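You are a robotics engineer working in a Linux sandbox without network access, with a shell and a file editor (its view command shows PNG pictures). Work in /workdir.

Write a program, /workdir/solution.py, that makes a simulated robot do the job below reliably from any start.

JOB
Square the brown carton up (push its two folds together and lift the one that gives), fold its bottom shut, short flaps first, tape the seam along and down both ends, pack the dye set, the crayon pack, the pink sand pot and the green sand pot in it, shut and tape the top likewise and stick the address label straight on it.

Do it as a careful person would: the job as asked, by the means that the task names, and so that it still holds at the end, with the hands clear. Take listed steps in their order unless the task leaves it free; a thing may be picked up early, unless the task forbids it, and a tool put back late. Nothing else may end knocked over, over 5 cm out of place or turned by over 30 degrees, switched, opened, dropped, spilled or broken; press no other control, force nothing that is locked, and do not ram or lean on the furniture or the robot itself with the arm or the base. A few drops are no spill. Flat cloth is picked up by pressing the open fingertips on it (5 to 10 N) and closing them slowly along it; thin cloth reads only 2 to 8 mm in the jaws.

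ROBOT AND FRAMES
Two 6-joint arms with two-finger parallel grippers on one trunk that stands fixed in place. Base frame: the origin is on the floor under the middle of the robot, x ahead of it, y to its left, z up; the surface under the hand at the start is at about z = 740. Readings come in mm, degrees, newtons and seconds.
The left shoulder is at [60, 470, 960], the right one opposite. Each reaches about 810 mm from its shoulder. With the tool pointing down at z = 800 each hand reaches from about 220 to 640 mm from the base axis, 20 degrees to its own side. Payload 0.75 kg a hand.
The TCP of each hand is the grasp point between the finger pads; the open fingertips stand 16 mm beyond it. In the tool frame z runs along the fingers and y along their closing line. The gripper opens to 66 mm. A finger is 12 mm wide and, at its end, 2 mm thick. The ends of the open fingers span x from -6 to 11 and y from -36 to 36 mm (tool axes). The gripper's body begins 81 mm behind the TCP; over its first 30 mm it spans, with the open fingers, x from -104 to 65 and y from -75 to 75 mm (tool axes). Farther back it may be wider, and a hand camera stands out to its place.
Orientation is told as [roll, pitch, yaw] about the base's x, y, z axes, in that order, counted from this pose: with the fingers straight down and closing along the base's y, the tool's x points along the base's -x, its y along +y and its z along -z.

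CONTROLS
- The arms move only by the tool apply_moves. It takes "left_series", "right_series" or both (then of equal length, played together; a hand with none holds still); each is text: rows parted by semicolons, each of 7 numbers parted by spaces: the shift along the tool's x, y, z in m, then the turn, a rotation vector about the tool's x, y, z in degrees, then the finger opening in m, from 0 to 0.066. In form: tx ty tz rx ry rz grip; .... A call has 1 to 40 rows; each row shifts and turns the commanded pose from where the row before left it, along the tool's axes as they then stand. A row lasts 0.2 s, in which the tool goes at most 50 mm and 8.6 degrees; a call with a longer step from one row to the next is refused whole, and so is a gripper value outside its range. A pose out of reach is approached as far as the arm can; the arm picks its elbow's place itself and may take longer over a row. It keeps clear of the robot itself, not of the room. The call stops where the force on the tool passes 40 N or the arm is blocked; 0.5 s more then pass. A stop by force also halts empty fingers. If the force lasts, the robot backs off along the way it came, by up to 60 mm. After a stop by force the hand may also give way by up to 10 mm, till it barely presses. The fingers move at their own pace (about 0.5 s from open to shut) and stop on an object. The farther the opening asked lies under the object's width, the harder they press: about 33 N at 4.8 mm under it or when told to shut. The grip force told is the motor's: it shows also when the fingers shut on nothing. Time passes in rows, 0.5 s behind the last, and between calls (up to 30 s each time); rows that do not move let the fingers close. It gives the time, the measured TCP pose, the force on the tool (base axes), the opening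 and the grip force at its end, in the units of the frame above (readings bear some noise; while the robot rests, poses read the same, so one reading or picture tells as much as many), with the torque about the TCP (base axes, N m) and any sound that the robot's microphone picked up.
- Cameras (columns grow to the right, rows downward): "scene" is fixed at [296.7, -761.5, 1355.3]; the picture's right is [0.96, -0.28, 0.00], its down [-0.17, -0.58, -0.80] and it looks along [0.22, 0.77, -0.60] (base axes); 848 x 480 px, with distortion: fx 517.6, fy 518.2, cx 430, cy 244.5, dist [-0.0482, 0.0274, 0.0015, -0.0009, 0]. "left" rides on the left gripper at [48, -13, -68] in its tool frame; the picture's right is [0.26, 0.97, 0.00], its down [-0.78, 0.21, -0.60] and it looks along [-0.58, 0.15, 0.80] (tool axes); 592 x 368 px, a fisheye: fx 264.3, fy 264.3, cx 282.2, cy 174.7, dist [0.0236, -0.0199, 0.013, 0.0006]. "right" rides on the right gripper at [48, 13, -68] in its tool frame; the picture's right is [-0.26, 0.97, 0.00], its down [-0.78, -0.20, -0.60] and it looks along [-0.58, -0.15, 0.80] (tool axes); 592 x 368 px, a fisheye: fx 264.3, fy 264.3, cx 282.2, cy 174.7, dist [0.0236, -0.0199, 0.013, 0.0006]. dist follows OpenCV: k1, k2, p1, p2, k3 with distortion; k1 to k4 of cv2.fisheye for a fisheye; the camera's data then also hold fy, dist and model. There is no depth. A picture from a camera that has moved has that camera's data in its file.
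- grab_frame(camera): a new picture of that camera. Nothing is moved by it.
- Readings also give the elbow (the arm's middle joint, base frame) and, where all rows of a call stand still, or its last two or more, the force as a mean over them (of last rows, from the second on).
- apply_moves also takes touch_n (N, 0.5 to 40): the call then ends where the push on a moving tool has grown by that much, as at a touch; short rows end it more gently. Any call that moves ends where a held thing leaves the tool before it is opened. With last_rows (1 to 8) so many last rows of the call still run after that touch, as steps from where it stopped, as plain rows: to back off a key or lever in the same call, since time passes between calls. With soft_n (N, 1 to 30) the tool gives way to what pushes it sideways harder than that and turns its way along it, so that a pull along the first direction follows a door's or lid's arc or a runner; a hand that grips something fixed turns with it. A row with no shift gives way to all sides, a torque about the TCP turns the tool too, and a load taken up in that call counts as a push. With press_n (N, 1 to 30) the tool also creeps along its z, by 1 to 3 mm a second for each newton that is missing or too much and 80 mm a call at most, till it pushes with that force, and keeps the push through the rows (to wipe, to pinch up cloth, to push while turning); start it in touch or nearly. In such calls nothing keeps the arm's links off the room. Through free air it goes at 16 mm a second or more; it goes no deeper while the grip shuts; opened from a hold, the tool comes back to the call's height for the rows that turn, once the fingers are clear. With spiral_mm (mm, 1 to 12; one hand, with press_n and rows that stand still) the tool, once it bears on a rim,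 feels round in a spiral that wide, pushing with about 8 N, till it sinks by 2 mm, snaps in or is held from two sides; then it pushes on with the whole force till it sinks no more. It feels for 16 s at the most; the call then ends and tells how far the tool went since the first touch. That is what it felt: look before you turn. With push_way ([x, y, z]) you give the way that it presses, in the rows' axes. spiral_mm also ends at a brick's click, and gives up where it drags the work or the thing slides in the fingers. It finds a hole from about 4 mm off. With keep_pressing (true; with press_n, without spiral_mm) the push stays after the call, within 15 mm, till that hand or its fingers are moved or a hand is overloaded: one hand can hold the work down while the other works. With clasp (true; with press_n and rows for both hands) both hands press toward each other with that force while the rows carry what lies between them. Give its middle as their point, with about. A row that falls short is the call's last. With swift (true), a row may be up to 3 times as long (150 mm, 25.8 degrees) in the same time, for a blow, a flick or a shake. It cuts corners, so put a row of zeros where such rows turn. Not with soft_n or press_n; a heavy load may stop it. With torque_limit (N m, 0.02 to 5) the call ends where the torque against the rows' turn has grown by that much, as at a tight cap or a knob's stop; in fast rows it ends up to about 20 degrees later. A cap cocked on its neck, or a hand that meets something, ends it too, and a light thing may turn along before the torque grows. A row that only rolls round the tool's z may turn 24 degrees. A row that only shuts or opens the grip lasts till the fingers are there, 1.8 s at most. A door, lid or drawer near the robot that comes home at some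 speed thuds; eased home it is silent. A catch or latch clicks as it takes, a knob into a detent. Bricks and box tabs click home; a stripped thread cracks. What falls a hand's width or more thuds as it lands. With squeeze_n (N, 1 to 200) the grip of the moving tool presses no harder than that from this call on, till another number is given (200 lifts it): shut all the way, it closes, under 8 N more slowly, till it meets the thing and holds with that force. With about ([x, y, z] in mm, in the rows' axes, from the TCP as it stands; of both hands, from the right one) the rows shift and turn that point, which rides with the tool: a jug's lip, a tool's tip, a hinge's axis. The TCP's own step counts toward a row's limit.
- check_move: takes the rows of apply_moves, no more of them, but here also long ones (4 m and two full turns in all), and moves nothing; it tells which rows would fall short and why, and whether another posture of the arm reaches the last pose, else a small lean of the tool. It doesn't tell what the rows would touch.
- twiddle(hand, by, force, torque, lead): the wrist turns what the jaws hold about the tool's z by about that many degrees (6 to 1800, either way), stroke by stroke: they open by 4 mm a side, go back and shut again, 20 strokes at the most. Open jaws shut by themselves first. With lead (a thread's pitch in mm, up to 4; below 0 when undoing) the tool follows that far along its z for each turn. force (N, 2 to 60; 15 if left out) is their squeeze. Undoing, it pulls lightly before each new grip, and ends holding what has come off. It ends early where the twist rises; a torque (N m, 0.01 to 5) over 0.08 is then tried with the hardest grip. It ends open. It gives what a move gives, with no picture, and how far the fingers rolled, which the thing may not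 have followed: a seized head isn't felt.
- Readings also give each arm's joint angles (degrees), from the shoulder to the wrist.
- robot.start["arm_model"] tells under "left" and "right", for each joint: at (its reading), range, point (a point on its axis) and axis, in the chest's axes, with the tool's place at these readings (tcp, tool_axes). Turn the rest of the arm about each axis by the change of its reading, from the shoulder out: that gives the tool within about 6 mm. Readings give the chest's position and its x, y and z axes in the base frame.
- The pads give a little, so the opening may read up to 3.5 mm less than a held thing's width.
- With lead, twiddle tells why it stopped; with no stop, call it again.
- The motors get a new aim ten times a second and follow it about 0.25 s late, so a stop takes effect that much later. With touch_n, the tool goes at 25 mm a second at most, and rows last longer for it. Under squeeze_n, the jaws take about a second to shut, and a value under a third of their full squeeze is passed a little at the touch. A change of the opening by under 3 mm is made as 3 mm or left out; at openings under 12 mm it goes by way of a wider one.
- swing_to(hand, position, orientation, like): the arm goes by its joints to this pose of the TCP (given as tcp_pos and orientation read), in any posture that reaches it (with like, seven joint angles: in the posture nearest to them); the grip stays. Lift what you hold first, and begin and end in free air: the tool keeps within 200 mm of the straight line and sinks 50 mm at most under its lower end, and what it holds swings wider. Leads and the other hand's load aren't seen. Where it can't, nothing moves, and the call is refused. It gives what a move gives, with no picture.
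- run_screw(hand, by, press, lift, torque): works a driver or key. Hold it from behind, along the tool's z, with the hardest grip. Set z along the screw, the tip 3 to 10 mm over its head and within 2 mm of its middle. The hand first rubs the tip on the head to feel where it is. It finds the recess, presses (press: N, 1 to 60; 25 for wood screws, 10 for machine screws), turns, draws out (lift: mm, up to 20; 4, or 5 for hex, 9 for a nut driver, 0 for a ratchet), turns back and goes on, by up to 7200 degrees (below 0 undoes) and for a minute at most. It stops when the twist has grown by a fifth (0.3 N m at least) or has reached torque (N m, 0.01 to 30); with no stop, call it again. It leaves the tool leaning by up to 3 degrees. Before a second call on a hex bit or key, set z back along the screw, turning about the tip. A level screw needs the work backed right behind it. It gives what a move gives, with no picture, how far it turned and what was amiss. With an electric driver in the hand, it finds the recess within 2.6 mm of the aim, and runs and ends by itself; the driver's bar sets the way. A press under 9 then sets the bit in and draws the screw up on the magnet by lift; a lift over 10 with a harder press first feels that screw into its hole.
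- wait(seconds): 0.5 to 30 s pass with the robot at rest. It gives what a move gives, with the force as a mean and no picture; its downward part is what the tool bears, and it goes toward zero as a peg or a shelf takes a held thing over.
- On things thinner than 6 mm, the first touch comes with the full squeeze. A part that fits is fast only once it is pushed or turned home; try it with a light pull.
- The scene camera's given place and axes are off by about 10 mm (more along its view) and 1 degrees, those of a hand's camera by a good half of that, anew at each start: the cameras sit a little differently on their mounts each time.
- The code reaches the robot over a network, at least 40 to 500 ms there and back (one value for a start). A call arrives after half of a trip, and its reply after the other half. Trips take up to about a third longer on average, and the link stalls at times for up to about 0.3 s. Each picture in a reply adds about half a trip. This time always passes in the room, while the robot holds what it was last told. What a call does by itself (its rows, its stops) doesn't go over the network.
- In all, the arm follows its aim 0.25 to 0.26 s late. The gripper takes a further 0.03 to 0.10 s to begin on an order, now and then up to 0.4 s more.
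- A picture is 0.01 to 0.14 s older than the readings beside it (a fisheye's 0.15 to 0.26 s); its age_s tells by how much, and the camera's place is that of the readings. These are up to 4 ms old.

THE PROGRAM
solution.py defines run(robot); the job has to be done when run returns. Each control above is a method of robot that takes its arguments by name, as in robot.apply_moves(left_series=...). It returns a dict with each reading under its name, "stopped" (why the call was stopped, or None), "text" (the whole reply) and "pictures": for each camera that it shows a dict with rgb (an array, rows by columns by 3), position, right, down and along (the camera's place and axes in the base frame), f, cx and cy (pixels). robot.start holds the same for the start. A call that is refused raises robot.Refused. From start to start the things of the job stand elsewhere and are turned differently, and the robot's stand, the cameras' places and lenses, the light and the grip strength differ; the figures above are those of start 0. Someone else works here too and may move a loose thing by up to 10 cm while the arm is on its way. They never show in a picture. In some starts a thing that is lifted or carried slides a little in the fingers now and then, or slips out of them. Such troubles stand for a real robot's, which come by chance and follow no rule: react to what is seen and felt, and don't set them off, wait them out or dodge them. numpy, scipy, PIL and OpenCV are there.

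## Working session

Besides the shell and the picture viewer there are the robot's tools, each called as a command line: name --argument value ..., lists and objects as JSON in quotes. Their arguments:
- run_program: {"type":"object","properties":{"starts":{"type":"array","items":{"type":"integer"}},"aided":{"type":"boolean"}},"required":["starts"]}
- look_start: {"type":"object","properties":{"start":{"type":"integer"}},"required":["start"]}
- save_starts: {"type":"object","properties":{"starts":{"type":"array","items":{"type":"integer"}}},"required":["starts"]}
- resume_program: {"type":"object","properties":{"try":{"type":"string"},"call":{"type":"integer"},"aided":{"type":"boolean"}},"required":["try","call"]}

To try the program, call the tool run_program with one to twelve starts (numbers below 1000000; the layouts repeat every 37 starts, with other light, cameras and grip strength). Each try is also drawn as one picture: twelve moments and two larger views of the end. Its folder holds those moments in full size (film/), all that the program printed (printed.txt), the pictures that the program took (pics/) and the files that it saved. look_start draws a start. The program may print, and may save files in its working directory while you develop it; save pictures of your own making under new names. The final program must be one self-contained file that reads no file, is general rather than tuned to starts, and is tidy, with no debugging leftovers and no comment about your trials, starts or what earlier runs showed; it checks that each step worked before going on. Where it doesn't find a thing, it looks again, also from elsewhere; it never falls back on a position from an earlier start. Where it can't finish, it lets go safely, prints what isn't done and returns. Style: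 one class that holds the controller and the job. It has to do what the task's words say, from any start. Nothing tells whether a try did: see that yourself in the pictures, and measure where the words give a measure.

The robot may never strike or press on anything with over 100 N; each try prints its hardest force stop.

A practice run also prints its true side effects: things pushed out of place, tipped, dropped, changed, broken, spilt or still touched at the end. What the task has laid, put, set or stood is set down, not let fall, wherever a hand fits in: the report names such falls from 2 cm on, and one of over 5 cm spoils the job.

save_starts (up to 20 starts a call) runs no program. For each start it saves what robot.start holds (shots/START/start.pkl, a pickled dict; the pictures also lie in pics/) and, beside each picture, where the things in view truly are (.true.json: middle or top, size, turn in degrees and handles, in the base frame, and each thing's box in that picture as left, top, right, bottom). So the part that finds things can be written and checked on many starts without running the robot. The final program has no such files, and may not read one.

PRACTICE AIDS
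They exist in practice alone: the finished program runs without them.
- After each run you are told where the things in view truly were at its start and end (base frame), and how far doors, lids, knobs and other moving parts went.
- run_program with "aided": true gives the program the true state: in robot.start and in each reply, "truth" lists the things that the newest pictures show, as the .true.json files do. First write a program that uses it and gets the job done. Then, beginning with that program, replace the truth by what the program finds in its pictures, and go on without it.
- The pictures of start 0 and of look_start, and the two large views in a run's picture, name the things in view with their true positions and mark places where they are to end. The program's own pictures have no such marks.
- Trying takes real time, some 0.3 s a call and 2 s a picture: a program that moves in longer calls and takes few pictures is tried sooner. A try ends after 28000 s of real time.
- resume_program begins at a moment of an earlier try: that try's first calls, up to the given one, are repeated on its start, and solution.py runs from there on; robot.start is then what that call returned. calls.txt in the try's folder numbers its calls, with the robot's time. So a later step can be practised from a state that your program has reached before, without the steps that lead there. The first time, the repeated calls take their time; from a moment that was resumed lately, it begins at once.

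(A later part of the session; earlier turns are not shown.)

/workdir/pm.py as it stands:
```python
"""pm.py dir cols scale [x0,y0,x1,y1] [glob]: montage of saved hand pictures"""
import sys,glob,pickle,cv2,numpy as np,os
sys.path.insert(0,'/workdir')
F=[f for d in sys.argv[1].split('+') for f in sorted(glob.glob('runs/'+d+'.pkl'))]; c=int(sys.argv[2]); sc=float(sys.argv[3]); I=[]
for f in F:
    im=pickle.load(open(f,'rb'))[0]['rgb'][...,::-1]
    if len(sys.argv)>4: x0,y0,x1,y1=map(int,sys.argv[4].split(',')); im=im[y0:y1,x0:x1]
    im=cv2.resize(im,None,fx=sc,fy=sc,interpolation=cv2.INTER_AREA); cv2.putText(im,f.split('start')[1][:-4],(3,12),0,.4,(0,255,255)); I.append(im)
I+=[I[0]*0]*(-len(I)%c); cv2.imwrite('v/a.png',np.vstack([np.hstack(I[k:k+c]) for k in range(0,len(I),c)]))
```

run_program --starts '[0,1,6,7,8,9]' --aided true

```text
start 0: the program ran to its end; ended at 288 s after 144 calls; force stops 0; side effects: party carton back bottom is still touched; picture: runs/079_start0/film.png
truly, at the start (base frame, mm): brown carton middle [464.0, -141.0, 742.0], turned -104.0 degrees; dye set middle [428.0, 112.0, 756.0], turned 67.0 degrees; brown carton inside top [423.0, -131.0, 818.0], turned -104.0 degrees; crayon pack middle [457.0, 285.0, 751.0], turned -161.0 degrees; sand pot middle [350.0, 237.0, 759.0], turned 131.0 degrees; sand pot middle [535.0, 89.0, 759.0], turned -62.0 degrees; address label middle [578.0, 244.0, 815.0], turned -103.0 degrees; label feeder middle [603.0, 237.0, 777.0], turned -103.0 degrees; brown carton left bottom flap middle [392.0, -87.0, 748.0], turned to 0.0 degrees (shut 90.0, open 0.0); brown carton front bottom flap middle [380.0, -121.0, 742.0], turned to 0.0 degrees (shut 90.0, open 0.0); brown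 carton back bottom flap middle [344.0, -266.0, 751.0], turned to 0.0 degrees (shut 90.0, open 0.0); brown carton left wall middle [472.0, -107.0, 748.0], turned to 2.0 degrees (shut 90.0, open 0.0); brown carton right bottom flap middle [340.0, -301.0, 744.0], turned to -0.0 degrees (shut 90.0, open 0.0); brown carton back wall middle [428.0, -287.0, 751.0], turned to 178.0 degrees (shut 90.0, open 0.0); brown carton right wall middle [420.0, -321.0, 744.0], turned to 2.0 degrees (shut 90.0, open 0.0); brown carton left top flap middle [552.0, -127.0, 748.0], turned to 0.0 degrees (shut 90.0, open 0.0)
truly, at the end (base frame, mm): brown carton middle [297.0, -34.0, 864.0], turned -67.0 degrees; dye set middle [390.0, 357.0, 756.0], turned -148.0 degrees; brown carton inside top [367.0, -4.0, 906.0], turned -67.0 degrees; crayon pack middle [457.0, 285.0, 751.0], turned -161.0 degrees; sand pot middle [553.0, 374.0, 759.0], turned -110.0 degrees; sand pot middle [573.0, 118.0, 759.0], turned -26.0 degrees; address label middle [578.0, 244.0, 815.0], turned -103.0 degrees; brown carton back bottom flap middle [442.0, 16.0, 950.0], turned to -0.4 degrees (shut 90.0, open 0.0); brown carton left bottom flap middle [336.0, 63.0, 928.0], turned to 58.1 degrees (shut 90.0, open 0.0); brown carton back wall middle [442.0, 16.0, 864.0], turned to 94.2 degrees (shut 90.0, open 0.0); brown carton right bottom flap middle [413.0, -112.0, 947.0], turned to 0.0 degrees (shut 90.0, open 0.0); brown carton left wall middle [326.0, 94.0, 864.0], turned to 85.8 degrees (shut 90.0, open 0.0); brown carton right wall middle [413.0, -112.0, 864.0], turned to 85.8 degrees (shut 90.0, open 0.0); brown carton front bottom flap middle [296.0, -35.0, 950.0], turned to -2.0 degrees (shut 90.0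, open 0.0); brown carton back top flap middle [442.0, 16.0, 778.0], turned to 0.1 degrees (shut 90.0, open 0.0); brown carton left top flap middle [326.0, 94.0, 781.0], turned to -0.8 degrees (shut 90.0, open 0.0)
truly, parts that move: brown carton left bottom flap turns from 90 (shut) to 0 (open) degrees: 0 at the start, 0 to 97.8 on the way, 58.1 at the end; brown carton front bottom flap turns from 90 (shut) to 0 (open) degrees: 0 at the start, -2.1 to 0.7 on the way, -2 at the end; brown carton back bottom flap turns from 90 (shut) to 0 (open) degrees: 0 at the start, -11.8 to 0 on the way, -0.4 at the end; brown carton left wall turns from 90 (shut) to 0 (open) degrees: 2 at the start, 2 to 103.5 on the way, 85.8 at the end; brown carton right bottom flap turns from 90 (shut) to 0 (open) degrees: -0 at the start, -0 to -0 on the way, 0 at the end; brown carton back wall turns from 90 (shut) to 0 (open) degrees: 178 at the start, 76.5 to 178 on the way, 94.2 at the end; brown carton right wall turns from 90 (shut) to 0 (open) degrees: 2 at the start, 2 to 103.5 on the way, 85.8 at the end; brown carton left top flap turns from 90 (shut) to 0 (open) degrees: 0 at the start, -4.8 to 0 on the way, -0.8 at the end

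start 1: the program ran to its end; ended at 190 s after 124 calls; force stops 0; side effects: none; picture: runs/079_start1/film.png
truly, at the start (base frame, mm): brown carton middle [412.0, -152.0, 742.0], turned -95.0 degrees; dye set middle [480.0, 259.0, 756.0], turned 137.0 degrees; brown carton inside top [370.0, -149.0, 818.0], turned -95.0 degrees; crayon pack middle [339.0, 110.0, 751.0], turned -112.0 degrees; sand pot middle [483.0, 127.0, 759.0], turned 9.0 degrees; sand pot middle [347.0, 278.0, 759.0], turned 121.0 degrees; address label middle [601.0, 114.0, 815.0], turned -89.0 degrees; brown carton back wall middle [400.0, -302.0, 751.0], turned to 178.0 degrees (shut 90.0, open 0.0); brown carton left wall middle [415.0, -117.0, 748.0], turned to 2.0 degrees (shut 90.0, open 0.0); brown carton front top flap middle [498.0, -159.0, 742.0], turned to 0.0 degrees (shut 90.0, open 0.0); brown carton front bottom flap middle [326.0, -145.0, 742.0], turned to 0.0 degrees (shut 90.0, open 0.0); brown carton left top flap middle [497.0, -124.0, 748.0], turned to 0.0 degrees (shut 90.0, open 0.0); brown carton back top flap middle [486.0, -309.0, 751.0], turned to 0.0 degrees (shut 90.0, open 0.0); brown carton left bottom flap middle [333.0, -111.0, 748.0], turned to 0.0 degrees (shut 90.0, open 0.0); brown carton back bottom flap middle [314.0, -295.0, 751.0], turned to 0.0 degrees (shut 90.0, open 0.0); leaflet middle [760.0, -188.0, 873.0], turned -81.0 degrees
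truly, at the end (base frame, mm): dye set middle [523.0, 273.0, 756.0], turned 156.0 degrees; brown carton inside top [370.0, -149.0, 818.0], turned -95.0 degrees; crayon pack middle [585.0, 350.0, 751.0], turned -14.0 degrees; sand pot middle [483.0, 127.0, 759.0], turned 9.0 degrees; sand pot middle [384.0, 375.0, 759.0], turned -74.0 degrees; address label middle [601.0, 114.0, 815.0], turned -89.0 degrees; brown carton back wall middle [400.0, -302.0, 751.0], turned to 178.0 degrees (shut 90.0, open 0.0); brown carton back bottom flap middle [314.0, -295.0, 751.0], turned to 0.0 degrees (shut 90.0, open 0.0); brown carton back top flap middle [486.0, -309.0, 751.0], turned to 0.0 degrees (shut 90.0, open 0.0); red tape gun middle [444.0, -546.0, 769.0], turned 10.0 degrees; brown carton front bottom flap middle [326.0, -145.0, 742.0], turned to 0.0 degrees (shut 90.0, open 0.0); brown carton front top flap middle [498.0, -159.0, 742.0], turned to 0.0 degrees (shut 90.0, open 0.0); brown carton left wall middle [415.0, -117.0, 748.0], turned to 2.0 degrees (shut 90.0, open 0.0); brown carton left bottom flap middle [333.0, -111.0, 748.0], turned to 0.0 degrees (shut 90.0, open 0.0); brown carton left top flap middle [497.0, -124.0, 748.0], turned to 0.0 degrees (shut 90.0, open 0.0); label feeder middle [627.0, 115.0, 777.0], turned -89.0 degrees
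truly, parts that move: brown carton back wall turns from 90 (shut) to 0 (open) degrees: 178 at the start, 178 to 178 on the way, 178 at the end; brown carton left wall turns from 90 (shut) to 0 (open) degrees: 2 at the start, 2 to 2 on the way, 2 at the end; brown carton front top flap turns from 90 (shut) to 0 (open) degrees: 0 at the start, 0 to 0 on the way, 0 at the end; brown carton front bottom flap turns from 90 (shut) to 0 (open) degrees: 0 at the start, 0 to 0 on the way, 0 at the end; brown carton left top flap turns from 90 (shut) to 0 (open) degrees: 0 at the start, 0 to 0 on the way, 0 at the end; brown carton back top flap turns from 90 (shut) to 0 (open) degrees: 0 at the start, 0 to 0 on the way, 0 at the end; brown carton left bottom flap turns from 90 (shut) to 0 (open) degrees: 0 at the start, 0 to 0 on the way, 0 at the end; brown carton back bottom flap turns from 90 (shut) to 0 (open) degrees: 0 at the start, 0 to 0 on the way, 0 at the end

start 6: the program ran to its end; ended at 276 s after 126 calls; force stops 0; side effects: none; picture: runs/079_start6/film.png
truly, at the start (base frame, mm): brown carton middle [478.0, -139.0, 742.0], turned -80.0 degrees; dye set middle [471.0, 307.0, 756.0], turned 132.0 degrees; brown carton inside top [437.0, -146.0, 818.0], turned -80.0 degrees; crayon pack middle [353.0, 101.0, 751.0], turned 8.0 degrees; sand pot middle [354.0, 189.0, 759.0], turned -13.0 degrees; sand pot middle [494.0, 72.0, 759.0], turned -82.0 degrees; address label middle [642.0, 158.0, 815.0], turned -104.0 degrees; brown carton left bottom flap middle [391.0, -118.0, 748.0], turned to 0.0 degrees (shut 90.0, open 0.0); brown carton front bottom flap middle [393.0, -154.0, 742.0], turned to 0.0 degrees (shut 90.0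, open 0.0); brown carton left wall middle [472.0, -104.0, 748.0], turned to 2.0 degrees (shut 90.0, open 0.0); brown carton back bottom flap middle [419.0, -301.0, 751.0], turned to 0.0 degrees (shut 90.0, open 0.0); brown carton left top flap middle [553.0, -90.0, 748.0], turned to 0.0 degrees (shut 90.0, open 0.0); brown carton front top flap middle [563.0, -124.0, 742.0], turned to 0.0 degrees (shut 90.0, open 0.0); brown carton back wall middle [504.0, -286.0, 751.0], turned to 178.0 degrees (shut 90.0, open 0.0); brown carton right bottom flap middle [429.0, -335.0, 744.0], turned to -0.0 degrees (shut 90.0, open 0.0); brown carton right wall middle [511.0, -321.0, 744.0], turned to 2.0 degrees (shut 90.0, open 0.0)
truly, at the end (base frame, mm): brown carton middle [357.0, -26.0, 864.0], turned -64.0 degrees; dye set middle [471.0, 307.0, 756.0], turned 132.0 degrees; brown carton inside top [426.0, 8.0, 906.0], turned -64.0 degrees; crayon pack middle [593.0, 374.0, 751.0], turned -11.0 degrees; sand pot middle [370.0, 377.0, 759.0], turned 151.0 degrees; sand pot middle [590.0, 276.0, 759.0], turned -112.0 degrees; address label middle [642.0, 158.0, 815.0], turned -104.0 degrees; brown carton left bottom flap middle [378.0, 42.0, 946.0], turned to 1.1 degrees (shut 90.0, open 0.0); brown carton right bottom flap middle [473.0, -159.0, 946.0], turned to 0.0 degrees (shut 90.0, open 0.0); brown carton front bottom flap middle [356.0, -26.0, 950.0], turned to -1.3 degrees (shut 90.0, open 0.0); brown carton back bottom flap middle [497.0, -90.0, 950.0], turned to -3.1 degrees (shut 90.0, open 0.0); brown carton left wall middle [378.0, 42.0, 864.0], turned to 37.5 degrees (shut 90.0, open 0.0); brown carton right wall middle [474.0, -159.0, 864.0], turned to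 37.5 degrees (shut 90.0, open 0.0); brown carton back wall middle [495.0, -91.0, 864.0], turned to 142.5 degrees (shut 90.0, open 0.0); brown carton left top flap middle [378.0, 42.0, 782.0], turned to -0.1 degrees (shut 90.0, open 0.0); brown carton right top flap middle [474.0, -158.0, 782.0], turned to 1.3 degrees (shut 90.0, open 0.0)
truly, parts that move: brown carton left bottom flap turns from 90 (shut) to 0 (open) degrees: 0 at the start, -0.1 to 5.5 on the way, 1.1 at the end; brown carton front bottom flap turns from 90 (shut) to 0 (open) degrees: 0 at the start, -2.1 to 0.7 on the way, -1.3 at the end; brown carton left wall turns from 90 (shut) to 0 (open) degrees: 2 at the start, 2 to 103.5 on the way, 37.5 at the end; brown carton back bottom flap turns from 90 (shut) to 0 (open) degrees: 0 at the start, -14.1 to 0 on the way, -3.1 at the end; brown carton left top flap turns from 90 (shut) to 0 (open) degrees: 0 at the start, -9 to 0 on the way, -0.1 at the end; brown carton front top flap turns from 90 (shut) to 0 (open) degrees: 0 at the start, 0 to 2.6 on the way, 2 at the end; brown carton back wall turns from 90 (shut) to 0 (open) degrees: 178 at the start, 76.5 to 178 on the way, 142.5 at the end; brown carton right bottom flap turns from 90 (shut) to 0 (open) degrees: -0 at the start, -0 to -0 on the way, 0 at the end

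start 7: the program ran to its end; ended at 188 s after 91 calls; force stops 0; side effects: none; picture: runs/079_start7/film.png
truly, at the start (base frame, mm): brown carton middle [365.0, 30.0, 742.0], turned -54.0 degrees; dye set middle [311.0, 353.0, 756.0], turned -177.0 degrees; brown carton inside top [331.0, 5.0, 818.0], turned -54.0 degrees; crayon pack middle [444.0, 246.0, 751.0], turned -174.0 degrees; sand pot middle [318.0, 256.0, 759.0], turned 157.0 degrees; sand pot middle [479.0, 351.0, 759.0], turned -52.0 degrees; address label middle [563.0, 171.0, 815.0], turned -92.0 degrees; brown carton left bottom flap middle [277.0, 10.0, 748.0], turned to 0.0 degrees (shut 90.0, open 0.0); brown carton front bottom flap middle [295.0, -20.0, 742.0], turned to 0.0 degrees (shut 90.0, open 0.0); brown carton left wall middle [345.0, 58.0, 748.0], turned to 2.0 degrees (shut 90.0, open 0.0); brown carton back bottom flap middle [382.0, -142.0, 751.0], turned to 0.0 degrees (shut 90.0, open 0.0); label feeder middle [589.0, 170.0, 777.0], turned -92.0 degrees; brown carton back wall middle [452.0, -92.0, 751.0], turned to 178.0 degrees (shut 90.0, open 0.0); brown carton left top flap middle [412.0, 106.0, 748.0], turned to 0.0 degrees (shut 90.0, open 0.0); brown carton right bottom flap middle [406.0, -169.0, 744.0], turned to -0.0 degrees (shut 90.0, open 0.0); brown carton front top flap middle [435.0, 80.0, 742.0], turned to 0.0 degrees (shut 90.0, open 0.0)
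truly, at the end (base frame, mm): brown carton middle [400.0, -9.0, 742.0], turned -84.0 degrees; dye set middle [311.0, 353.0, 756.0], turned -177.0 degrees; brown carton inside top [358.0, -14.0, 818.0], turned -84.0 degrees; crayon pack middle [496.0, 462.0, 751.0], turned 129.0 degrees; sand pot middle [479.0, 351.0, 759.0], turned -52.0 degrees; address label middle [563.0, 171.0, 815.0], turned -92.0 degrees; brown carton right bottom flap middle [339.0, -202.0, 744.0], turned to -0.1 degrees (shut 90.0, open 0.0); brown carton back bottom flap middle [331.0, -167.0, 751.0], turned to 0.5 degrees (shut 90.0, open 0.0); brown carton right wall middle [421.0, -193.0, 744.0], turned to 2.0 degrees (shut 90.0, open 0.0); brown carton back wall middle [417.0, -158.0, 751.0], turned to 178.0 degrees (shut 90.0, open 0.0); brown carton left wall middle [396.0, 26.0, 748.0], turned to 2.0 degrees (shut 90.0, open 0.0); brown carton left bottom flap middle [314.0, 17.0, 748.0], turned to 0.0 degrees (shut 90.0, open 0.0); brown carton right top flap middle [503.0, -184.0, 744.0], turned to -0.0 degrees (shut 90.0, open 0.0); brown carton back top flap middle [503.0, -148.0, 751.0], turned to 0.0 degrees (shut 90.0, open 0.0); brown carton left top flap middle [478.0, 35.0, 748.0], turned to 0.3 degrees (shut 90.0, open 0.0); brown carton front bottom flap middle [314.0, -19.0, 742.0], turned to 0.0 degrees (shut 90.0, open 0.0)
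truly, parts that move: brown carton left bottom flap turns from 90 (shut) to 0 (open) degrees: 0 at the start, 0 to 0 on the way, 0 at the end; brown carton front bottom flap turns from 90 (shut) to 0 (open) degrees: 0 at the start, 0 to 0 on the way, 0 at the end; brown carton left wall turns from 90 (shut) to 0 (open) degrees: 2 at the start, 2 to 2 on the way, 2 at the end; brown carton back bottom flap turns from 90 (shut) to 0 (open) degrees: 0 at the start, 0 to 0.5 on the way, 0.5 at the end; brown carton back wall turns from 90 (shut) to 0 (open) degrees: 178 at the start, 178 to 178 on the way, 178 at the end; brown carton left top flap turns from 90 (shut) to 0 (open) degrees: 0 at the start, 0 to 0.3 on the way, 0.3 at the end; brown carton right bottom flap turns from 90 (shut) to 0 (open) degrees: -0 at the start, -0.1 to -0 on the way, -0.1 at the end; brown carton front top flap turns from 90 (shut) to 0 (open) degrees: 0 at the start, 0 to 0 on the way, 0 at the end

start 8: the program ran to its end; ended at 419 s after 206 calls; force stops 0; side effects: party carton back bottom is still touched; party carton front bottom is still touched; picture: runs/079_start8/film.png
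truly, at the start (base frame, mm): brown carton middle [410.0, -125.0, 742.0], turned -90.0 degrees; dye set middle [307.0, 108.0, 756.0], turned -90.0 degrees; brown carton inside top [368.0, -125.0, 818.0], turned -90.0 degrees; crayon pack middle [401.0, 52.0, 751.0], turned 14.0 degrees; sand pot middle [334.0, 235.0, 759.0], turned 51.0 degrees; sand pot middle [442.0, 179.0, 759.0], turned -70.0 degrees; address label middle [555.0, 140.0, 815.0], turned -90.0 degrees; brown carton left bottom flap middle [328.0, -90.0, 748.0], turned to 0.0 degrees (shut 90.0, open 0.0); brown carton front bottom flap middle [324.0, -125.0, 742.0], turned to 0.0 degrees (shut 90.0, open 0.0); brown carton left wall middle [410.0, -90.0, 748.0], turned to 2.0 degrees (shut 90.0, open 0.0); brown carton back bottom flap middle [324.0, -275.0, 751.0], turned to 0.0 degrees (shut 90.0, open 0.0); brown carton back wall middle [410.0, -275.0, 751.0], turned to 178.0 degrees (shut 90.0, open 0.0); brown carton left top flap middle [492.0, -90.0, 748.0], turned to 0.0 degrees (shut 90.0, open 0.0); brown carton right bottom flap middle [328.0, -310.0, 744.0], turned to -0.0 degrees (shut 90.0, open 0.0); brown carton front top flap middle [496.0, -125.0, 742.0], turned to 0.0 degrees (shut 90.0, open 0.0); label feeder middle [581.0, 140.0, 777.0], turned -90.0 degrees
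truly, at the end (base frame, mm): brown carton middle [295.0, -9.0, 864.0], turned -83.0 degrees; dye set middle [495.0, 284.0, 756.0], turned -24.0 degrees; brown carton inside top [371.0, 0.0, 906.0], turned -83.0 degrees; crayon pack middle [577.0, 386.0, 751.0], turned -9.0 degrees; sand pot middle [356.0, 342.0, 759.0], turned -162.0 degrees; sand pot middle [458.0, 384.0, 759.0], turned -42.0 degrees; address label middle [555.0, 140.0, 815.0], turned -90.0 degrees; brown carton left bottom flap middle [361.0, 70.0, 905.0], turned to 94.9 degrees (shut 90.0, open 0.0); brown carton left wall middle [358.0, 108.0, 864.0], turned to 87.4 degrees (shut 90.0, open 0.0); brown carton front bottom flap middle [333.0, -5.0, 912.0], turned to 90.4 degrees (shut 90.0, open 0.0); brown carton back bottom flap middle [410.0, -2.0, 912.0], turned to 90.4 degrees (shut 90.0, open 0.0); brown carton back wall middle [448.0, 3.0, 864.0], turned to 92.6 degrees (shut 90.0, open 0.0); brown carton left top flap middle [358.0, 108.0, 782.0], turned to -1.0 degrees (shut 90.0, open 0.0); brown carton right bottom flap middle [382.0, -76.0, 906.0], turned to 94.0 degrees (shut 90.0, open 0.0); red tape gun middle [444.0, -546.0, 769.0], turned 10.0 degrees; brown carton front top flap middle [295.0, -9.0, 778.0], turned to 0.6 degrees (shut 90.0, open 0.0)
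truly, parts that move: brown carton left bottom flap turns from 90 (shut) to 0 (open) degrees: 0 at the start, 0 to 157 on the way, 94.9 at the end; brown carton front bottom flap turns from 90 (shut) to 0 (open) degrees: 0 at the start, -1.7 to 90.4 on the way, 90.4 at the end; brown carton left wall turns from 90 (shut) to 0 (open) degrees: 2 at the start, 2 to 103.1 on the way, 87.4 at the end; brown carton back bottom flap turns from 90 (shut) to 0 (open) degrees: 0 at the start, -13.8 to 90.4 on the way, 90.4 at the end; brown carton back wall turns from 90 (shut) to 0 (open) degrees: 178 at the start, 76.9 to 178 on the way, 92.6 at the end; brown carton left top flap turns from 90 (shut) to 0 (open) degrees: 0 at the start, -1 to 0 on the way, -1 at the end; brown carton right bottom flap turns from 90 (shut) to 0 (open) degrees: -0 at the start, -0 to 155.5 on the way, 94 at the end; brown carton front top flap turns from 90 (shut) to 0 (open) degrees: 0 at the start, 0 to 3.2 on the way, 0.6 at the end

start 9: the program ran to its end; ended at 236 s after 122 calls; force stops 0; side effects: party carton back bottom is still touched; picture: runs/079_start9/film.png
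truly, at the start (base frame, mm): brown carton middle [437.0, -64.0, 742.0], turned -93.0 degrees; dye set middle [321.0, 134.0, 756.0], turned 102.0 degrees; brown carton inside top [395.0, -62.0, 818.0], turned -93.0 degrees; crayon pack middle [460.0, 193.0, 751.0], turned 107.0 degrees; sand pot middle [335.0, 304.0, 759.0], turned -78.0 degrees; sand pot middle [422.0, 339.0, 759.0], turned -13.0 degrees; address label middle [611.0, 151.0, 815.0], turned -103.0 degrees; brown carton left bottom flap middle [356.0, -25.0, 748.0], turned to 0.0 degrees (shut 90.0, open 0.0); brown carton front bottom flap middle [351.0, -60.0, 742.0], turned to 0.0 degrees (shut 90.0, open 0.0); brown carton left wall middle [439.0, -29.0, 748.0], turned to 2.0 degrees (shut 90.0, open 0.0); brown carton back bottom flap middle [343.0, -209.0, 751.0], turned to 0.0 degrees (shut 90.0, open 0.0); brown carton left top flap middle [521.0, -33.0, 748.0], turned to 0.0 degrees (shut 90.0, open 0.0); brown carton back wall middle [429.0, -214.0, 751.0], turned to 178.0 degrees (shut 90.0, open 0.0); brown carton front top flap middle [523.0, -69.0, 742.0], turned to 0.0 degrees (shut 90.0, open 0.0); brown carton right bottom flap middle [345.0, -245.0, 744.0], turned to -0.0 degrees (shut 90.0, open 0.0); brown carton right wall middle [427.0, -249.0, 744.0], turned to 2.0 degrees (shut 90.0, open 0.0)
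truly, at the end (base frame, mm): brown carton middle [298.0, 9.0, 865.0], turned -80.0 degrees; dye set middle [562.0, 301.0, 756.0], turned -149.0 degrees; brown carton inside top [374.0, 22.0, 907.0], turned -80.0 degrees; crayon pack middle [501.0, 404.0, 751.0], turned 121.0 degrees; sand pot middle [335.0, 304.0, 759.0], turned -78.0 degrees; sand pot middle [422.0, 339.0, 759.0], turned -13.0 degrees; address label middle [611.0, 151.0, 815.0], turned -103.0 degrees; brown carton back bottom flap middle [451.0, 28.0, 951.0], turned to 0.1 degrees (shut 90.0, open 0.0); brown carton left bottom flap middle [360.0, 94.0, 924.0], turned to 66.6 degrees (shut 90.0, open 0.0); brown carton back wall middle [451.0, 27.0, 865.0], turned to 93.0 degrees (shut 90.0, open 0.0); brown carton right bottom flap middle [393.0, -91.0, 949.0], turned to 0.0 degrees (shut 90.0, open 0.0); brown carton left wall middle [356.0, 128.0, 864.0], turned to 87.0 degrees (shut 90.0, open 0.0); brown carton front bottom flap middle [298.0, 10.0, 951.0], turned to -0.5 degrees (shut 90.0, open 0.0); brown carton right wall middle [393.0, -92.0, 866.0], turned to 87.0 degrees (shut 90.0, open 0.0); brown carton back top flap middle [450.0, 26.0, 779.0], turned to 0.7 degrees (shut 90.0, open 0.0); brown carton left top flap middle [356.0, 128.0, 781.0], turned to -1.4 degrees (shut 90.0, open 0.0)
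truly, parts that move: brown carton left bottom flap turns from 90 (shut) to 0 (open) degrees: 0 at the start, 0 to 100.1 on the way, 66.6 at the end; brown carton front bottom flap turns from 90 (shut) to 0 (open) degrees: 0 at the start, -0.5 to 0.6 on the way, -0.5 at the end; brown carton left wall turns from 90 (shut) to 0 (open) degrees: 2 at the start, 2 to 103.9 on the way, 87 at the end; brown carton back bottom flap turns from 90 (shut) to 0 (open) degrees: 0 at the start, -8.2 to 1.2 on the way, 0.1 at the end; brown carton left top flap turns from 90 (shut) to 0 (open) degrees: 0 at the start, -1.4 to 0 on the way, -1.4 at the end; brown carton back wall turns from 90 (shut) to 0 (open) degrees: 178 at the start, 76.1 to 178 on the way, 93 at the end; brown carton front top flap turns from 90 (shut) to 0 (open) degrees: 0 at the start, 0 to 1.5 on the way, 1.5 at the end; brown carton right bottom flap turns from 90 (shut) to 0 (open) degrees: -0 at the start, -0 to -0 on the way, 0 at the end
```

```bash
cd /workdir && cat > sm <<'E'
#!/bin/bash
# sm RUN [n]: summary lines + last n lines per start
for d in $(ls -d /workdir/runs/$1_start* | sort -V); do echo "== $(basename $d)"; grep -E "${3:-CARTON|PLACE|STATION|NOT SEEN}" $d/log.txt | cut -c1-170; tail -${2:-3} $d/log.txt | cut -c1-230; done
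E
chmod +x sm; ./sm 079 3
```

```text
== 079_start0
PLACE [ 446. -213. -102.] -> [ 440. -140.  -90.]
STATION [380.  20.   0.] 0
   CARTON lying guess [ 461.6 -139.6 -102. ] seen [ 465.6 -140.1 -101.8    2. ] err [1.6 0.9 2.2] share 0.94 446,-214,746 y-104 t0 
   CARTON lying guess [440. -65. -90.] seen [ 466.   -81.5 -103.2    3. ] err [0.  1.5 0.8] share 0.93 448,-156,746 y-104 t0 
   CARTON lying guess [440. -65. -90.] seen [443.  -65.  -89.    2.5] err [0. 2. 2.] share 0.94 442,-142,746 y-91 t0 
   CARTON lying guess [443. -65. -89.] seen [441.5 -71.  -89.5  34.5] err [ 1.5 -1.   0.5] share 0.93 440,-132,786 y-90 t0 lw35
   CARTON standing guess [396.7 -98.8 -82. ] seen [ 415.2 -118.3  -66.8   43. ] err [0.8 1.7 0.2] share 0.91 415,-60,864 y-67 t90 lw43
[142|286] pinch:781 l 413,89,958 e 2,2,-1 g2 F5  
[143|287] unpinch:785 r 447,4,958 e 1,1,-0 g40 F7  
FAIL RuntimeError("the right hand can't reach [ 446.    4. 1014.]") ['job:3', 'go_on:87', '<lambda>:1278', 'shut:855', 'unpinch:786']
== 079_start1
PLACE [ 409.5 -223.5  -94. ] -> [ 440. -120.  -90.]
STATION [380.  20.   0.] 0
   NOT SEEN pink sand pot 0.34
   NOT SEEN pink sand pot 0.31
   NOT SEEN pink sand pot 0.29
   NOT SEEN pink sand pot 0.23
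[122|190] search:652 l 330,131,1051 e 0,1,1 g66 F3  
   SEEN pink sand pot [480.5 133.5 -20. ] err [-2.5  6.5  0. ] 0.54
FAIL RuntimeError("the pink sand pot doesn't keep its place") ['job:3', 'go_on:87', 'make_room:1244', 'park:82', 'park:1087']
== 079_start6
PLACE [ 494. -213.  -79.] -> [ 440. -140.  -90.]
STATION [380.  20.   0.] 0
   CARTON lying guess [ 479.7 -139.4  -79. ] seen [ 477.2 -135.4  -79.     3. ] err [-0.8  3.6  1. ] share 0.89 491,-212,746 y-80 t0 
   CARTON lying guess [440. -65. -90.] seen [449.5 -72.  -85.    3. ] err [ 4.5  2.  -1. ] share 0.91 452,-149,746 y-84 t0 
   CARTON lying guess [440. -65. -90.] seen [440.5 -64.  -89.    2. ] err [2.5 3.  0. ] share 0.92 439,-142,746 y-89 t0 
   CARTON lying guess [440.5 -64.  -89. ] seen [435.  -67.5 -89.   36. ] err [-1.  -1.5  1. ] share 0.92 436,-128,787 y-90 t0 lw35
   CARTON standing guess [396.7 -98.8 -82. ] seen [ 431.2 -122.8  -62.    38.5] err [5.2 1.8 2. ] share 0.90 426,-58,864 y-64 t90 lw38
   CARTON standing guess [396.7 -98.8 -82. ] seen [ 431.2 -122.8  -62.    38.5] err [5.2 1.8 2. ] share 0.90 426,-58,864 y-64 t90 lw38
[125|275] pinch:779 r 367,-224,1086 e -2,1,-0 g66 F5  
FAIL RuntimeError("the right hand can't reach [ 508. -105. 1019.]") ['job:3', 'go_on:87', 'erect:1262', 'lock_square:797', 'pinch:779']
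== 079_start7
PLACE [404. -33. -55.] -> [400. -60. -90.]
STATION [380.  20.   0.] 0
   CARTON lying guess [361.   28.4 -55. ] seen [362.   26.4 -55.    2. ] err [-3.  -3.6 -1. ] share 0.91 408,-31,746 y-54 t0 
   CARTON lying guess [400.  15. -90.] seen [408.   13.5 -88.2   2.5] err [-4.  -4.5  0.8] share 0.93 414,-57,746 y-89 t0 
   CARTON lying guess [408.   13.5 -88.2] seen [393.  -12.5 -83.    3. ] err [-7.  -3.5  1. ] share 0.91 408,-84,746 y-84 t0 
[88|186] find_carton:679 l 360,152,949 e 0,2,-2 g66 F6 r 359,-229,953 e -0,0,1 g66 F7  
   CARTON lying guess [408.   13.5 -88.2] seen [393.  -12.5 -83.    3. ] err [-7.  -3.5  1. ] share 0.91 408,-84,746 y-84 t0 
FAIL RuntimeError("the carton hasn't opened") ['job:3', 'go_on:87', 'erect:1259', 'check:52', 'check:1177']
== 079_start8
PLACE [ 413.5 -205.   -90. ] -> [ 440. -140.  -83.]
STATION [380. -10.   0.] 30
   CARTON lying guess [ 413.5 -130.   -90. ] seen [ 415.  -131.   -90.5    3. ] err [ 5.  -6.  -0.5] share 0.92 410,-200,746 y-90 t0 
   CARTON lying guess [430.9 -65.6 -83. ] seen [432.9 -67.6 -84.    3. ] err [ 6.9 -4.6 -2. ] share 0.91 436,-138,746 y-82 t0 
   CARTON lying guess [432.9 -67.6 -84. ] seen [427.9 -70.1 -85.2  36. ] err [ 4.9 -6.1 -0.2] share 0.92 429,-124,788 y-85 t0 lw36
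   CARTON standing guess [ 396.7 -128.8  -82. ] seen [ 401.2 -134.3  -77.    44. ] err [ 6.  -3.1  0. ] share 0.90 406,-73,864 y-77 t90 lw43
   CARTON bottom guess [374.2 -17.4 -77. ] seen [378.2  -8.4 -68.5  31.5] err [ 7.2 -2.9  0.5] share 0.84 371,-6,864 y-69 t90 bbf53 fbf53 lbf95 lw87 rbf94
   CARTON bottom guess [378.2  -8.4 -82. ] seen [378.2  -6.4 -83.   33.5] err [ 6.7 -2.9  0. ] share 0.85 372,-4,864 y-83 t90 bbf53 fbf53 lbf95 lw87 rbf94
   SEEN tape gun [ 511. -545.  158.] err [ 67.   1. -32.] 0.63
[205|419] hover:662 r 415,-573,900 e 1,0,0 g50 F3  
FAIL RuntimeError("the right hand can't reach [ 556. -545.  820.]") ['job:3', 'go_on:87', '<lambda>:1278', 'tape:981', 'take_gun:872']
== 079_start9
PLACE [ 437.  -142.5  -92.5] -> [440. -80. -90.]
STATION [380.  20.   0.] 0
   CARTON lying guess [440.3 -67.6 -92.5] seen [442.3 -66.6 -93.2   3. ] err [ 5.3 -2.6 -0.2] share 0.92 433,-139,746 y-93 t0 
   CARTON lying guess [440.  -5. -90.] seen [443.5  -7.5 -89.5   3. ] err [ 5.5 -1.5 -0.5] share 0.92 440,-80,746 y-89 t0 
   CARTON lying guess [443.5  -7.5 -89.5] seen [439. -14. -90.  37.] err [ 5. -5. -1.] share 0.92 435,-70,788 y-89 t0 lw36
   CARTON standing guess [396.7 -98.8 -82. ] seen [394.7 -97.8 -81.5  37. ] err [2.7 0.8 0.5] share 0.92 411,-38,864 y-82 t90 lw39
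[120|234] pinch:781 l 444,101,955 e 2,-0,-4 g2 F2   | 374,18,865 y-81 t90 lbf67 lw87
[121|235] unpinch:785 r 457,12,958 e 1,-1,-1 g39 F12   | 374,18,865 y-80 t90 lbf67 lw87
FAIL RuntimeError("the right hand can't reach [ 456.   12. 1014.]") ['job:3', 'go_on:87', '<lambda>:1278', 'shut:855', 'unpinch:786']
```

```bash
cd /workdir && grep -vE "find_carton|^ +\{" runs/079_start0/log.txt | cut -c1-175 | sed -n '9,140p'
```

```text
EDGES [275. 450.] ERR {'left': array([ 0.1,  0.1, -0. , -2.1,  1. , -0.8,  2.1, -1.3,  0.8,  0.1, -0.1,  0. ]), 'right': array([ 1.9,  0.3, -0.1, -4.6, -1.6, -0.4, -4.3, -1.3,
STEP 1 making room call 27
PLACE [ 446. -213. -102.] -> [ 440. -140.  -90.]
STATION [380.  20.   0.] 0
[28|49] hover:662 l 410,108,1031 e -0,0,1 g66 F8 r 412,-402,1027 e 1,-0,0 g66 F3   | 446,-214,746 y-104 t0 
[31|58] hover:662 l 428,118,822 e 1,2,-0 g66 F3 r 400,-330,999 e -0,-0,-1 g66 F2  
   SEEN dye set [ 427.5  116.5 -113. ] err [-0.5  4.5  0. ] 0.72
[33|60] hover:665 l 427,118,821 e -0,2,-1 g66 F7  
[34|61] hover:666 l 428,115,824 e 0,-1,2 g66 F8  
[35|62] hover:666 l 427,116,820 e -0,-1,-2 g66 F2  
[36|64] take:1050 l 426,116,755 e -1,-1,-2 g66 F3  
[37|66] take:1051 l 427,116,755 e -1,-1,-2 g49 F6  
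[38|67] take:1052 l 427,117,813 e -1,1,-4 g49 F6  
[39|69] set_down:1061 l 426,117,888 e -2,1,-2 g49 F5  
[40|74] set_down:1061 l 390,360,889 e -0,-0,-1 g49 F7  
[41|76] set_down:1065 l 388,359,786 e -2,-1,-1 g49 F2  
[42|78] set_down:1066 l 387,362,755 e -3,2,-2 g49 F2  
[43|79] set_down:1067 l 388,362,755 e -2,2,-2 g62 F2  
[44|82] set_down:1068 l 392,361,891 e 2,1,1 g62 F4  
PARKED dye set [427. 116.] [390. 360.]
[45|83] hover:662 l 389,360,948 e -1,-0,-2 g62 F4 r 399,-330,997 e -1,-0,-3 g66 F1  
[46|90] hover:662 l 349,241,822 e 1,-1,-2 g66 F4 r 400,-330,997 e -0,0,-3 g66 F1  
   SEEN pink sand pot [349. 241. -10.] err [-1.  4.  0.] 0.53
[48|92] hover:665 l 350,239,822 e 1,-2,-2 g66 F5  
[49|93] hover:666 l 349,241,824 e -0,-0,0 g66 F7  
[50|95] take:1050 l 347,243,759 e -2,2,0 g66 F4  
[51|96] take:1051 l 347,242,759 e -2,1,0 g48 F8  
[52|98] take:1052 l 350,243,818 e 1,2,-1 g48 F4  
[53|100] set_down:1061 l 351,241,888 e 2,0,-2 g48 F5  
[54|105] set_down:1061 l 551,380,890 e 1,-0,-0 g48 F6  
[55|106] set_down:1065 l 551,380,787 e 1,-0,-2 g48 F2  
[56|108] set_down:1066 l 550,380,758 e 0,-0,-1 g48 F8  
[57|110] set_down:1067 l 549,380,756 e -1,-0,-3 g62 F2  
[58|112] set_down:1068 l 552,380,890 e 2,0,0 g62 F4  
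PARKED pink sand pot [347.5 242. ] [550. 380.]
[59|114] hover:662 l 552,381,950 e 2,1,-0 g62 F3 r 400,-330,996 e -0,0,-4 g66 F0  
[60|118] hover:662 l 535,91,824 e 0,-3,-0 g66 F2 r 400,-330,996 e -0,0,-4 g66 F1  
   SEEN green sand pot [534.  94. -20.] err [-1.  5.  0.] 0.53
[62|119] hover:665 l 534,92,821 e -0,-2,-3 g66 F6  
[63|120] hover:666 l 535,94,827 e 1,-0,3 g66 F11  
[64|121] hover:666 l 534,97,823 e 0,3,-1 g66 F2  
[65|122] hover:666 l 533,92,824 e -1,-2,0 g66 F7  
[66|124] take:1050 l 533,93,760 e -1,-1,1 g66 F2  
[67|127] take:1051 l 533,92,760 e -1,-2,1 g48 F6  
[68|128] take:1052 l 533,92,819 e -1,-2,-0 g48 F4  
[69|130] set_down:1061 l 534,92,889 e -0,-2,-1 g48 F4  
[70|132] set_down:1061 l 571,120,888 e 1,0,-2 g48 F10  
[71|133] set_down:1062 l 567,121,888 e -3,1,-2 g48 F6  
[72|134] set_down:1062 l 571,118,892 e 1,-2,2 g48 F11  
[73|136] set_down:1062 l 570,120,891 e 0,-0,1 g48 F13  
[74|138] set_down:1065 l 570,122,789 e 0,2,-0 g48 F2  
[75|139] set_down:1066 l 570,123,760 e 0,3,1 g48 F9  
[76|141] set_down:1067 l 570,123,757 e -0,3,-2 g62 F8  
[77|143] set_down:1068 l 574,121,893 e 4,1,3 g62 F4  
PARKED green sand pot [535.  94.] [570. 120.]
   CARTON lying guess [ 461.6 -139.6 -102. ] seen [ 465.6 -140.1 -101.8    2. ] err [1.6 0.9 2.2] share 0.94 446,-214,746 y-104 t0 
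[82|150] drag:717 l 394,-25,899 e -2,-2,-1 g66 F4 r 397,-403,900 e 1,-0,-0 g66 F3  
[83|154] drag:717 l 399,332,1000 e -1,2,-0 g66 F5 r 450,-214,811 e -0,-1,1 g66 F2  
[84|157] drag:718 r 451,-214,754 e 0,-0,4 g66 F21   | 447,-213,746 y-104 t0 
[85|160] drag:719 r 455,-151,754 e 15,-11,4 g65 F16   | 451,-158,746 y-104 t0 
[86|162] drag:720 r 441,-139,832 e 1,1,2 g66 F5   | 448,-156,746 y-104 t0 
   CARTON lying guess [440. -65. -90.] seen [ 466.   -81.5 -103.2    3. ] err [0.  1.5 0.8] share 0.93 448,-156,746 y-104 t0 
[91|168] drag:717 l 391,47,901 e 1,-3,1 g66 F4 r 392,-331,900 e 2,-1,-0 g66 F4  
[92|171] drag:717 l 465,-8,808 e -1,-1,-2 g66 F3 r 432,-303,809 e 0,-0,-1 g66 F4  
[93|174] drag:718 l 466,-7,751 e -0,-0,1 g66 F18 r 430,-303,753 e -2,-0,3 g66 F27  
[94|177] drag:719 l 424,6,756 e 2,-2,6 g66 F10 r 460,-292,751 e 3,-4,1 g66 F15   | 443,-143,747 y-90 t1 
[95|179] drag:720 l 424,7,829 e 1,-1,-1 g66 F3 r 460,-289,831 e 3,-1,1 g66 F5   | 442,-142,746 y-91 t0 
   CARTON lying guess [440. -65. -90.] seen [443.  -65.  -89.    2.5] err [0. 2. 2.] share 0.94 442,-142,746 y-91 t0 
STEP 2 squaring the carton up call 99
[100|184] square_up:726 l 391,50,878 e 1,-0,-2 g66 F4 r 392,-331,880 e 2,-1,-0 g66 F3  
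[101|187] square_up:726 l 442,55,793 e 1,0,-2 g66 F3 r 448,-338,797 e 0,-1,2 g66 F3  
[102|189] square_up:727 l 442,52,756 e 1,-1,-0 g66 F7 r 448,-334,758 e 0,1,0 g66 F5  
[103|191] square_up:729 l 443,51,744 e 2,-1,3 g65 F16 r 448,-334,744 e 1,-0,2 g66 F9  
[104|193] square_up:733 l 443,51,744 e 2,2,-1 g66 F20 r 446,-325,745 e -1,0,1 g66 F19   | 442,-139,748 y-90 t1 
[105|195] square_up:739 r 447,-322,769 e -0,-3,1 g66 F22   | 442,-138,760 y-89 t1 lw12
[106|198] square_up:740 l 443,51,744 e 2,3,-1 g66 F14 r 449,-306,815 e 2,-4,3 g66 F11   | 442,-130,782 y-89 t1 lw30
[107|200] square_up:741 l 444,52,744 e 3,3,0 g66 F11 r 451,-272,856 e 4,-4,4 g66 F7   | 442,-113,803 y-90 t1 lw51
[108|202] square_up:742 l 445,50,749 e 4,7,-7 g66 F8   | 442,-112,806 y-90 t2 lw53
[109|205] square_up:743 l 441,51,752 e 0,-0,-3 g66 F9 r 445,-154,892 e 1,5,6 g66 F11   | 438,-54,824 y-90 t3 lw102
[110|216] square_up:744   | 438,-53,826 y-90 t4 lw104
[111|220] square_up:745 r 450,-333,812 e 2,-1,0 g66 F1   | 440,-136,788 y-90 t4 lw34
[112|222] square_up:746 l 442,95,945 e 2,-0,0 g66 F4 r 449,-351,962 e 1,1,0 g66 F5   | 440,-132,786 y-90 t0 lw35
   CARTON lying guess [443. -65. -89.] seen [441.5 -71.  -89.5  34.5] err [ 1.5 -1.   0.5] share 0.93 440,-132,786 y-90 t0 lw35
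[117|228] stand_up:758 r 394,-307,951 e -0,1,-1 g66 F5  
[118|233] stand_up:758 r 326,-145,910 e 1,1,-0 g66 F2  
[119|235] stand_up:759 r 348,-145,831 e 2,1,1 g66 F4  
[120|237] stand_up:761 r 355,-144,865 e 2,1,2 g3 F4   | 434,-123,802 y-93 t27 bbf-12 lw5
[121|246] stand_up:771 r 470,-41,970 e 5,-3,10 g3 F8   | 414,-53,866 y-77 t87 lbf6 ltf-5 lw49
[122|247] stand_up:772 r 466,-39,963 e 0,-1,3 g40 F2   | 415,-60,864 y-67 t90 lw43
[123|249] stand_up:773 r 475,-100,1019 e 1,-2,1 g40 F11  
   CARTON standing guess [396.7 -98.8 -82. ] seen [ 415.2 -118.3  -66.8   43. ] err [0.8 1.7 0.2] share 0.91 415,-60,864 y-67 t90 lw43
[128|255] pinch:779 r 371,-224,1087 e -0,-1,1 g66 F5  
[129|259] pinch:779 r 494,-107,1020 e 1,-0,1 g32 F11  
[130|260] pinch:780 r 492,-107,960 e -1,-0,1 g32 F14  
[131|262] pinch:781 r 493,-106,959 e -0,0,1 g2 F13   | 412,-62,864 y-67 t90 lw43
[132|263] lock_square:799 l 369,156,1086 e -2,-1,0 g66 F5   | 412,-61,864 y-67 t90 lw43
[133|265] lock_square:799 l 338,137,1012 e 1,-1,1 g48 F3   | 413,-61,864 y-67 t90 lw43
[134|266] lock_square:800 l 341,132,964 e 1,-0,-1 g48 F2   | 413,-61,864 y-67 t89 lw43
[135|270] lock_square:801 l 352,118,963 e 4,4,-2 g48 F8 r 455,-3,959 e 9,-7,1 g2 F13   | 370,8,864 y-66 t90 lbf10 lw69
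[136|274] lock_square:802 l 372,59,913 e 2,-3,5 g48 F5   | 375,-16,864 y-67 t90 lbf96 lw87
[137|279] lock_square:803   | 375,-16,864 y-67 t90 lbf98 lw87
[138|281] lock_square:804 l 359,92,1018 e 2,-0,2 g48 F4   | 370,-10,864 y-67 t90 lbf58 lw86
STEP 3 folding the bottom call 138
[139|282] pinch:779 l 358,92,1020 e 1,1,2 g48 F4   | 370,-9,864 y-67 t90 lbf58 lw86
[140|283] pinch:779 l 412,87,1017 e 1,1,-2 g51 F6  
[141|285] pinch:780 l 412,88,959 e 2,2,-0 g51 F3  
[142|286] pinch:781 l 413,89,958 e 2,2,-1 g2 F5  
[143|287] unpinch:785 r 447,4,958 e 1,1,-0 g40 F7  
FAIL RuntimeError("the right hand can't reach [ 446.    4. 1014.]") ['job:3', 'go_on:87', '<lambda>:1278', 'shut:855', 'unpinch:786']
```

```bash
cd /workdir && ls runs/079_start1/*.pkl | head -30 | xargs -n1 basename | tr '\n' ' '; ls runs/079_start8/*.pkl | xargs -n1 basename | tr '\n' ' '; echo; grep -vE "find_carton|^ +\{" runs/079_start7/log.txt | cut -c1-175 | sed -n '/STEP 2/,$p' | head -16; grep -h SEEN runs/079_start*/log.txt | awk '{print}' | grep -v "^$" | cut -c1-80 | awk 'NR<200' | grep -E "pot" | awk '{printf "%s %s; ", $2, $NF}'
```

```text
032_left.pkl 047_left.pkl 064_left.pkl 078_left.pkl 081_left.pkl 084_left.pkl 087_left.pkl 090_left.pkl 093_left.pkl 096_left.pkl 099_left.pkl 102_left.pkl 105_left.pkl 108_left.pkl 111_left.pkl 114_left.pkl 117_left.pkl 120_left.pkl 123_left.pkl lay.pkl states.pkl 032_left.pkl 048_left.pkl 064_left.pkl 077_left.pkl 092_left.pkl 093_right.pkl 101_left.pkl 102_right.pkl 118_left.pkl 119_right.pkl 129_left.pkl 130_right.pkl 188_left.pkl 189_right.pkl 195_left.pkl 196_right.pkl 204_right.pkl lay.pkl states.pkl 
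STEP 2 squaring the carton up call 73
[74|142] square_up:726 l 351,130,879 e 1,-0,-1 g66 F4 r 350,-249,878 e -0,1,-2 g66 F4  
[75|146] square_up:726 l 406,135,794 e 1,1,-1 g66 F2 r 417,-257,794 e 1,1,-1 g66 F3  
[76|148] square_up:727 l 405,131,755 e 1,0,-1 g66 F4 r 416,-255,759 e 0,1,1 g66 F5  
[77|149] square_up:729 l 406,131,743 e 2,0,2 g65 F16 r 417,-255,746 e 1,1,4 g66 F17  
[78|152] square_up:733 l 406,131,743 e 2,3,-0 g66 F20 r 415,-244,748 e -1,3,2 g66 F19   | 416,-53,746 y-87 t0 
[79|154] square_up:739 r 390,-200,775 e -26,40,5 g66 F6   | 408,-84,746 y-84 t0 
[80|156] square_up:740 l 392,110,745 e -12,-17,2 g66 F1 r 404,-206,816 e -11,17,2 g66 F5  
[81|158] square_up:741 l 397,114,745 e -8,-13,2 g66 F4 r 406,-180,853 e -8,10,-0 g66 F4  
[82|161] square_up:742 l 399,116,754 e -5,-6,-1 g66 F3  
[83|165] square_up:743 l 399,122,754 e -6,-7,-0 g66 F6 r 401,-69,890 e -9,11,1 g66 F3  
[84|176] square_up:744  
[85|180] square_up:745 r 414,-253,814 e -2,0,0 g66 F6  
[86|182] square_up:746 l 404,175,943 e 1,1,-0 g66 F2 r 415,-272,966 e -1,1,2 g66 F4  
   CARTON lying guess [408.   13.5 -88.2] seen [393.  -12.5 -83.    3. ] err [-7.  -3.5  1. ] share 0.91 408,-84,746 y-84 t0 
FAIL RuntimeError("the carton hasn't opened") ['job:3', 'go_on:87', 'erect:1259', 'check:52', 'check:1177']
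pink 0.63; green 0.65; pink 0.53; green 0.53; pink 0.57; green 0.68; green 0.52; SEEN 0.34; pink 0.52; SEEN 0.31; pink 0.52; SEEN 0.29; pink 0.52; SEEN 0.23; pink 0.54; pink 0.60; green 0.65; pink 0.58; green 0.60; pink 0.66; green 0.63; pink 0.48; pink 0.66; green 0.71; pink 0.52; green 0.65; pink 0.64; green 0.63; 
```

```bash
cd /workdir && export OMP_NUM_THREADS=1 && python3 pm.py '079_start1/064_left+079_start1/078_left+079_start0/047_left+079_start8/204_right+079_start8/188_left+079_start8/189_right' 2 1
```

```text
(no output)
```

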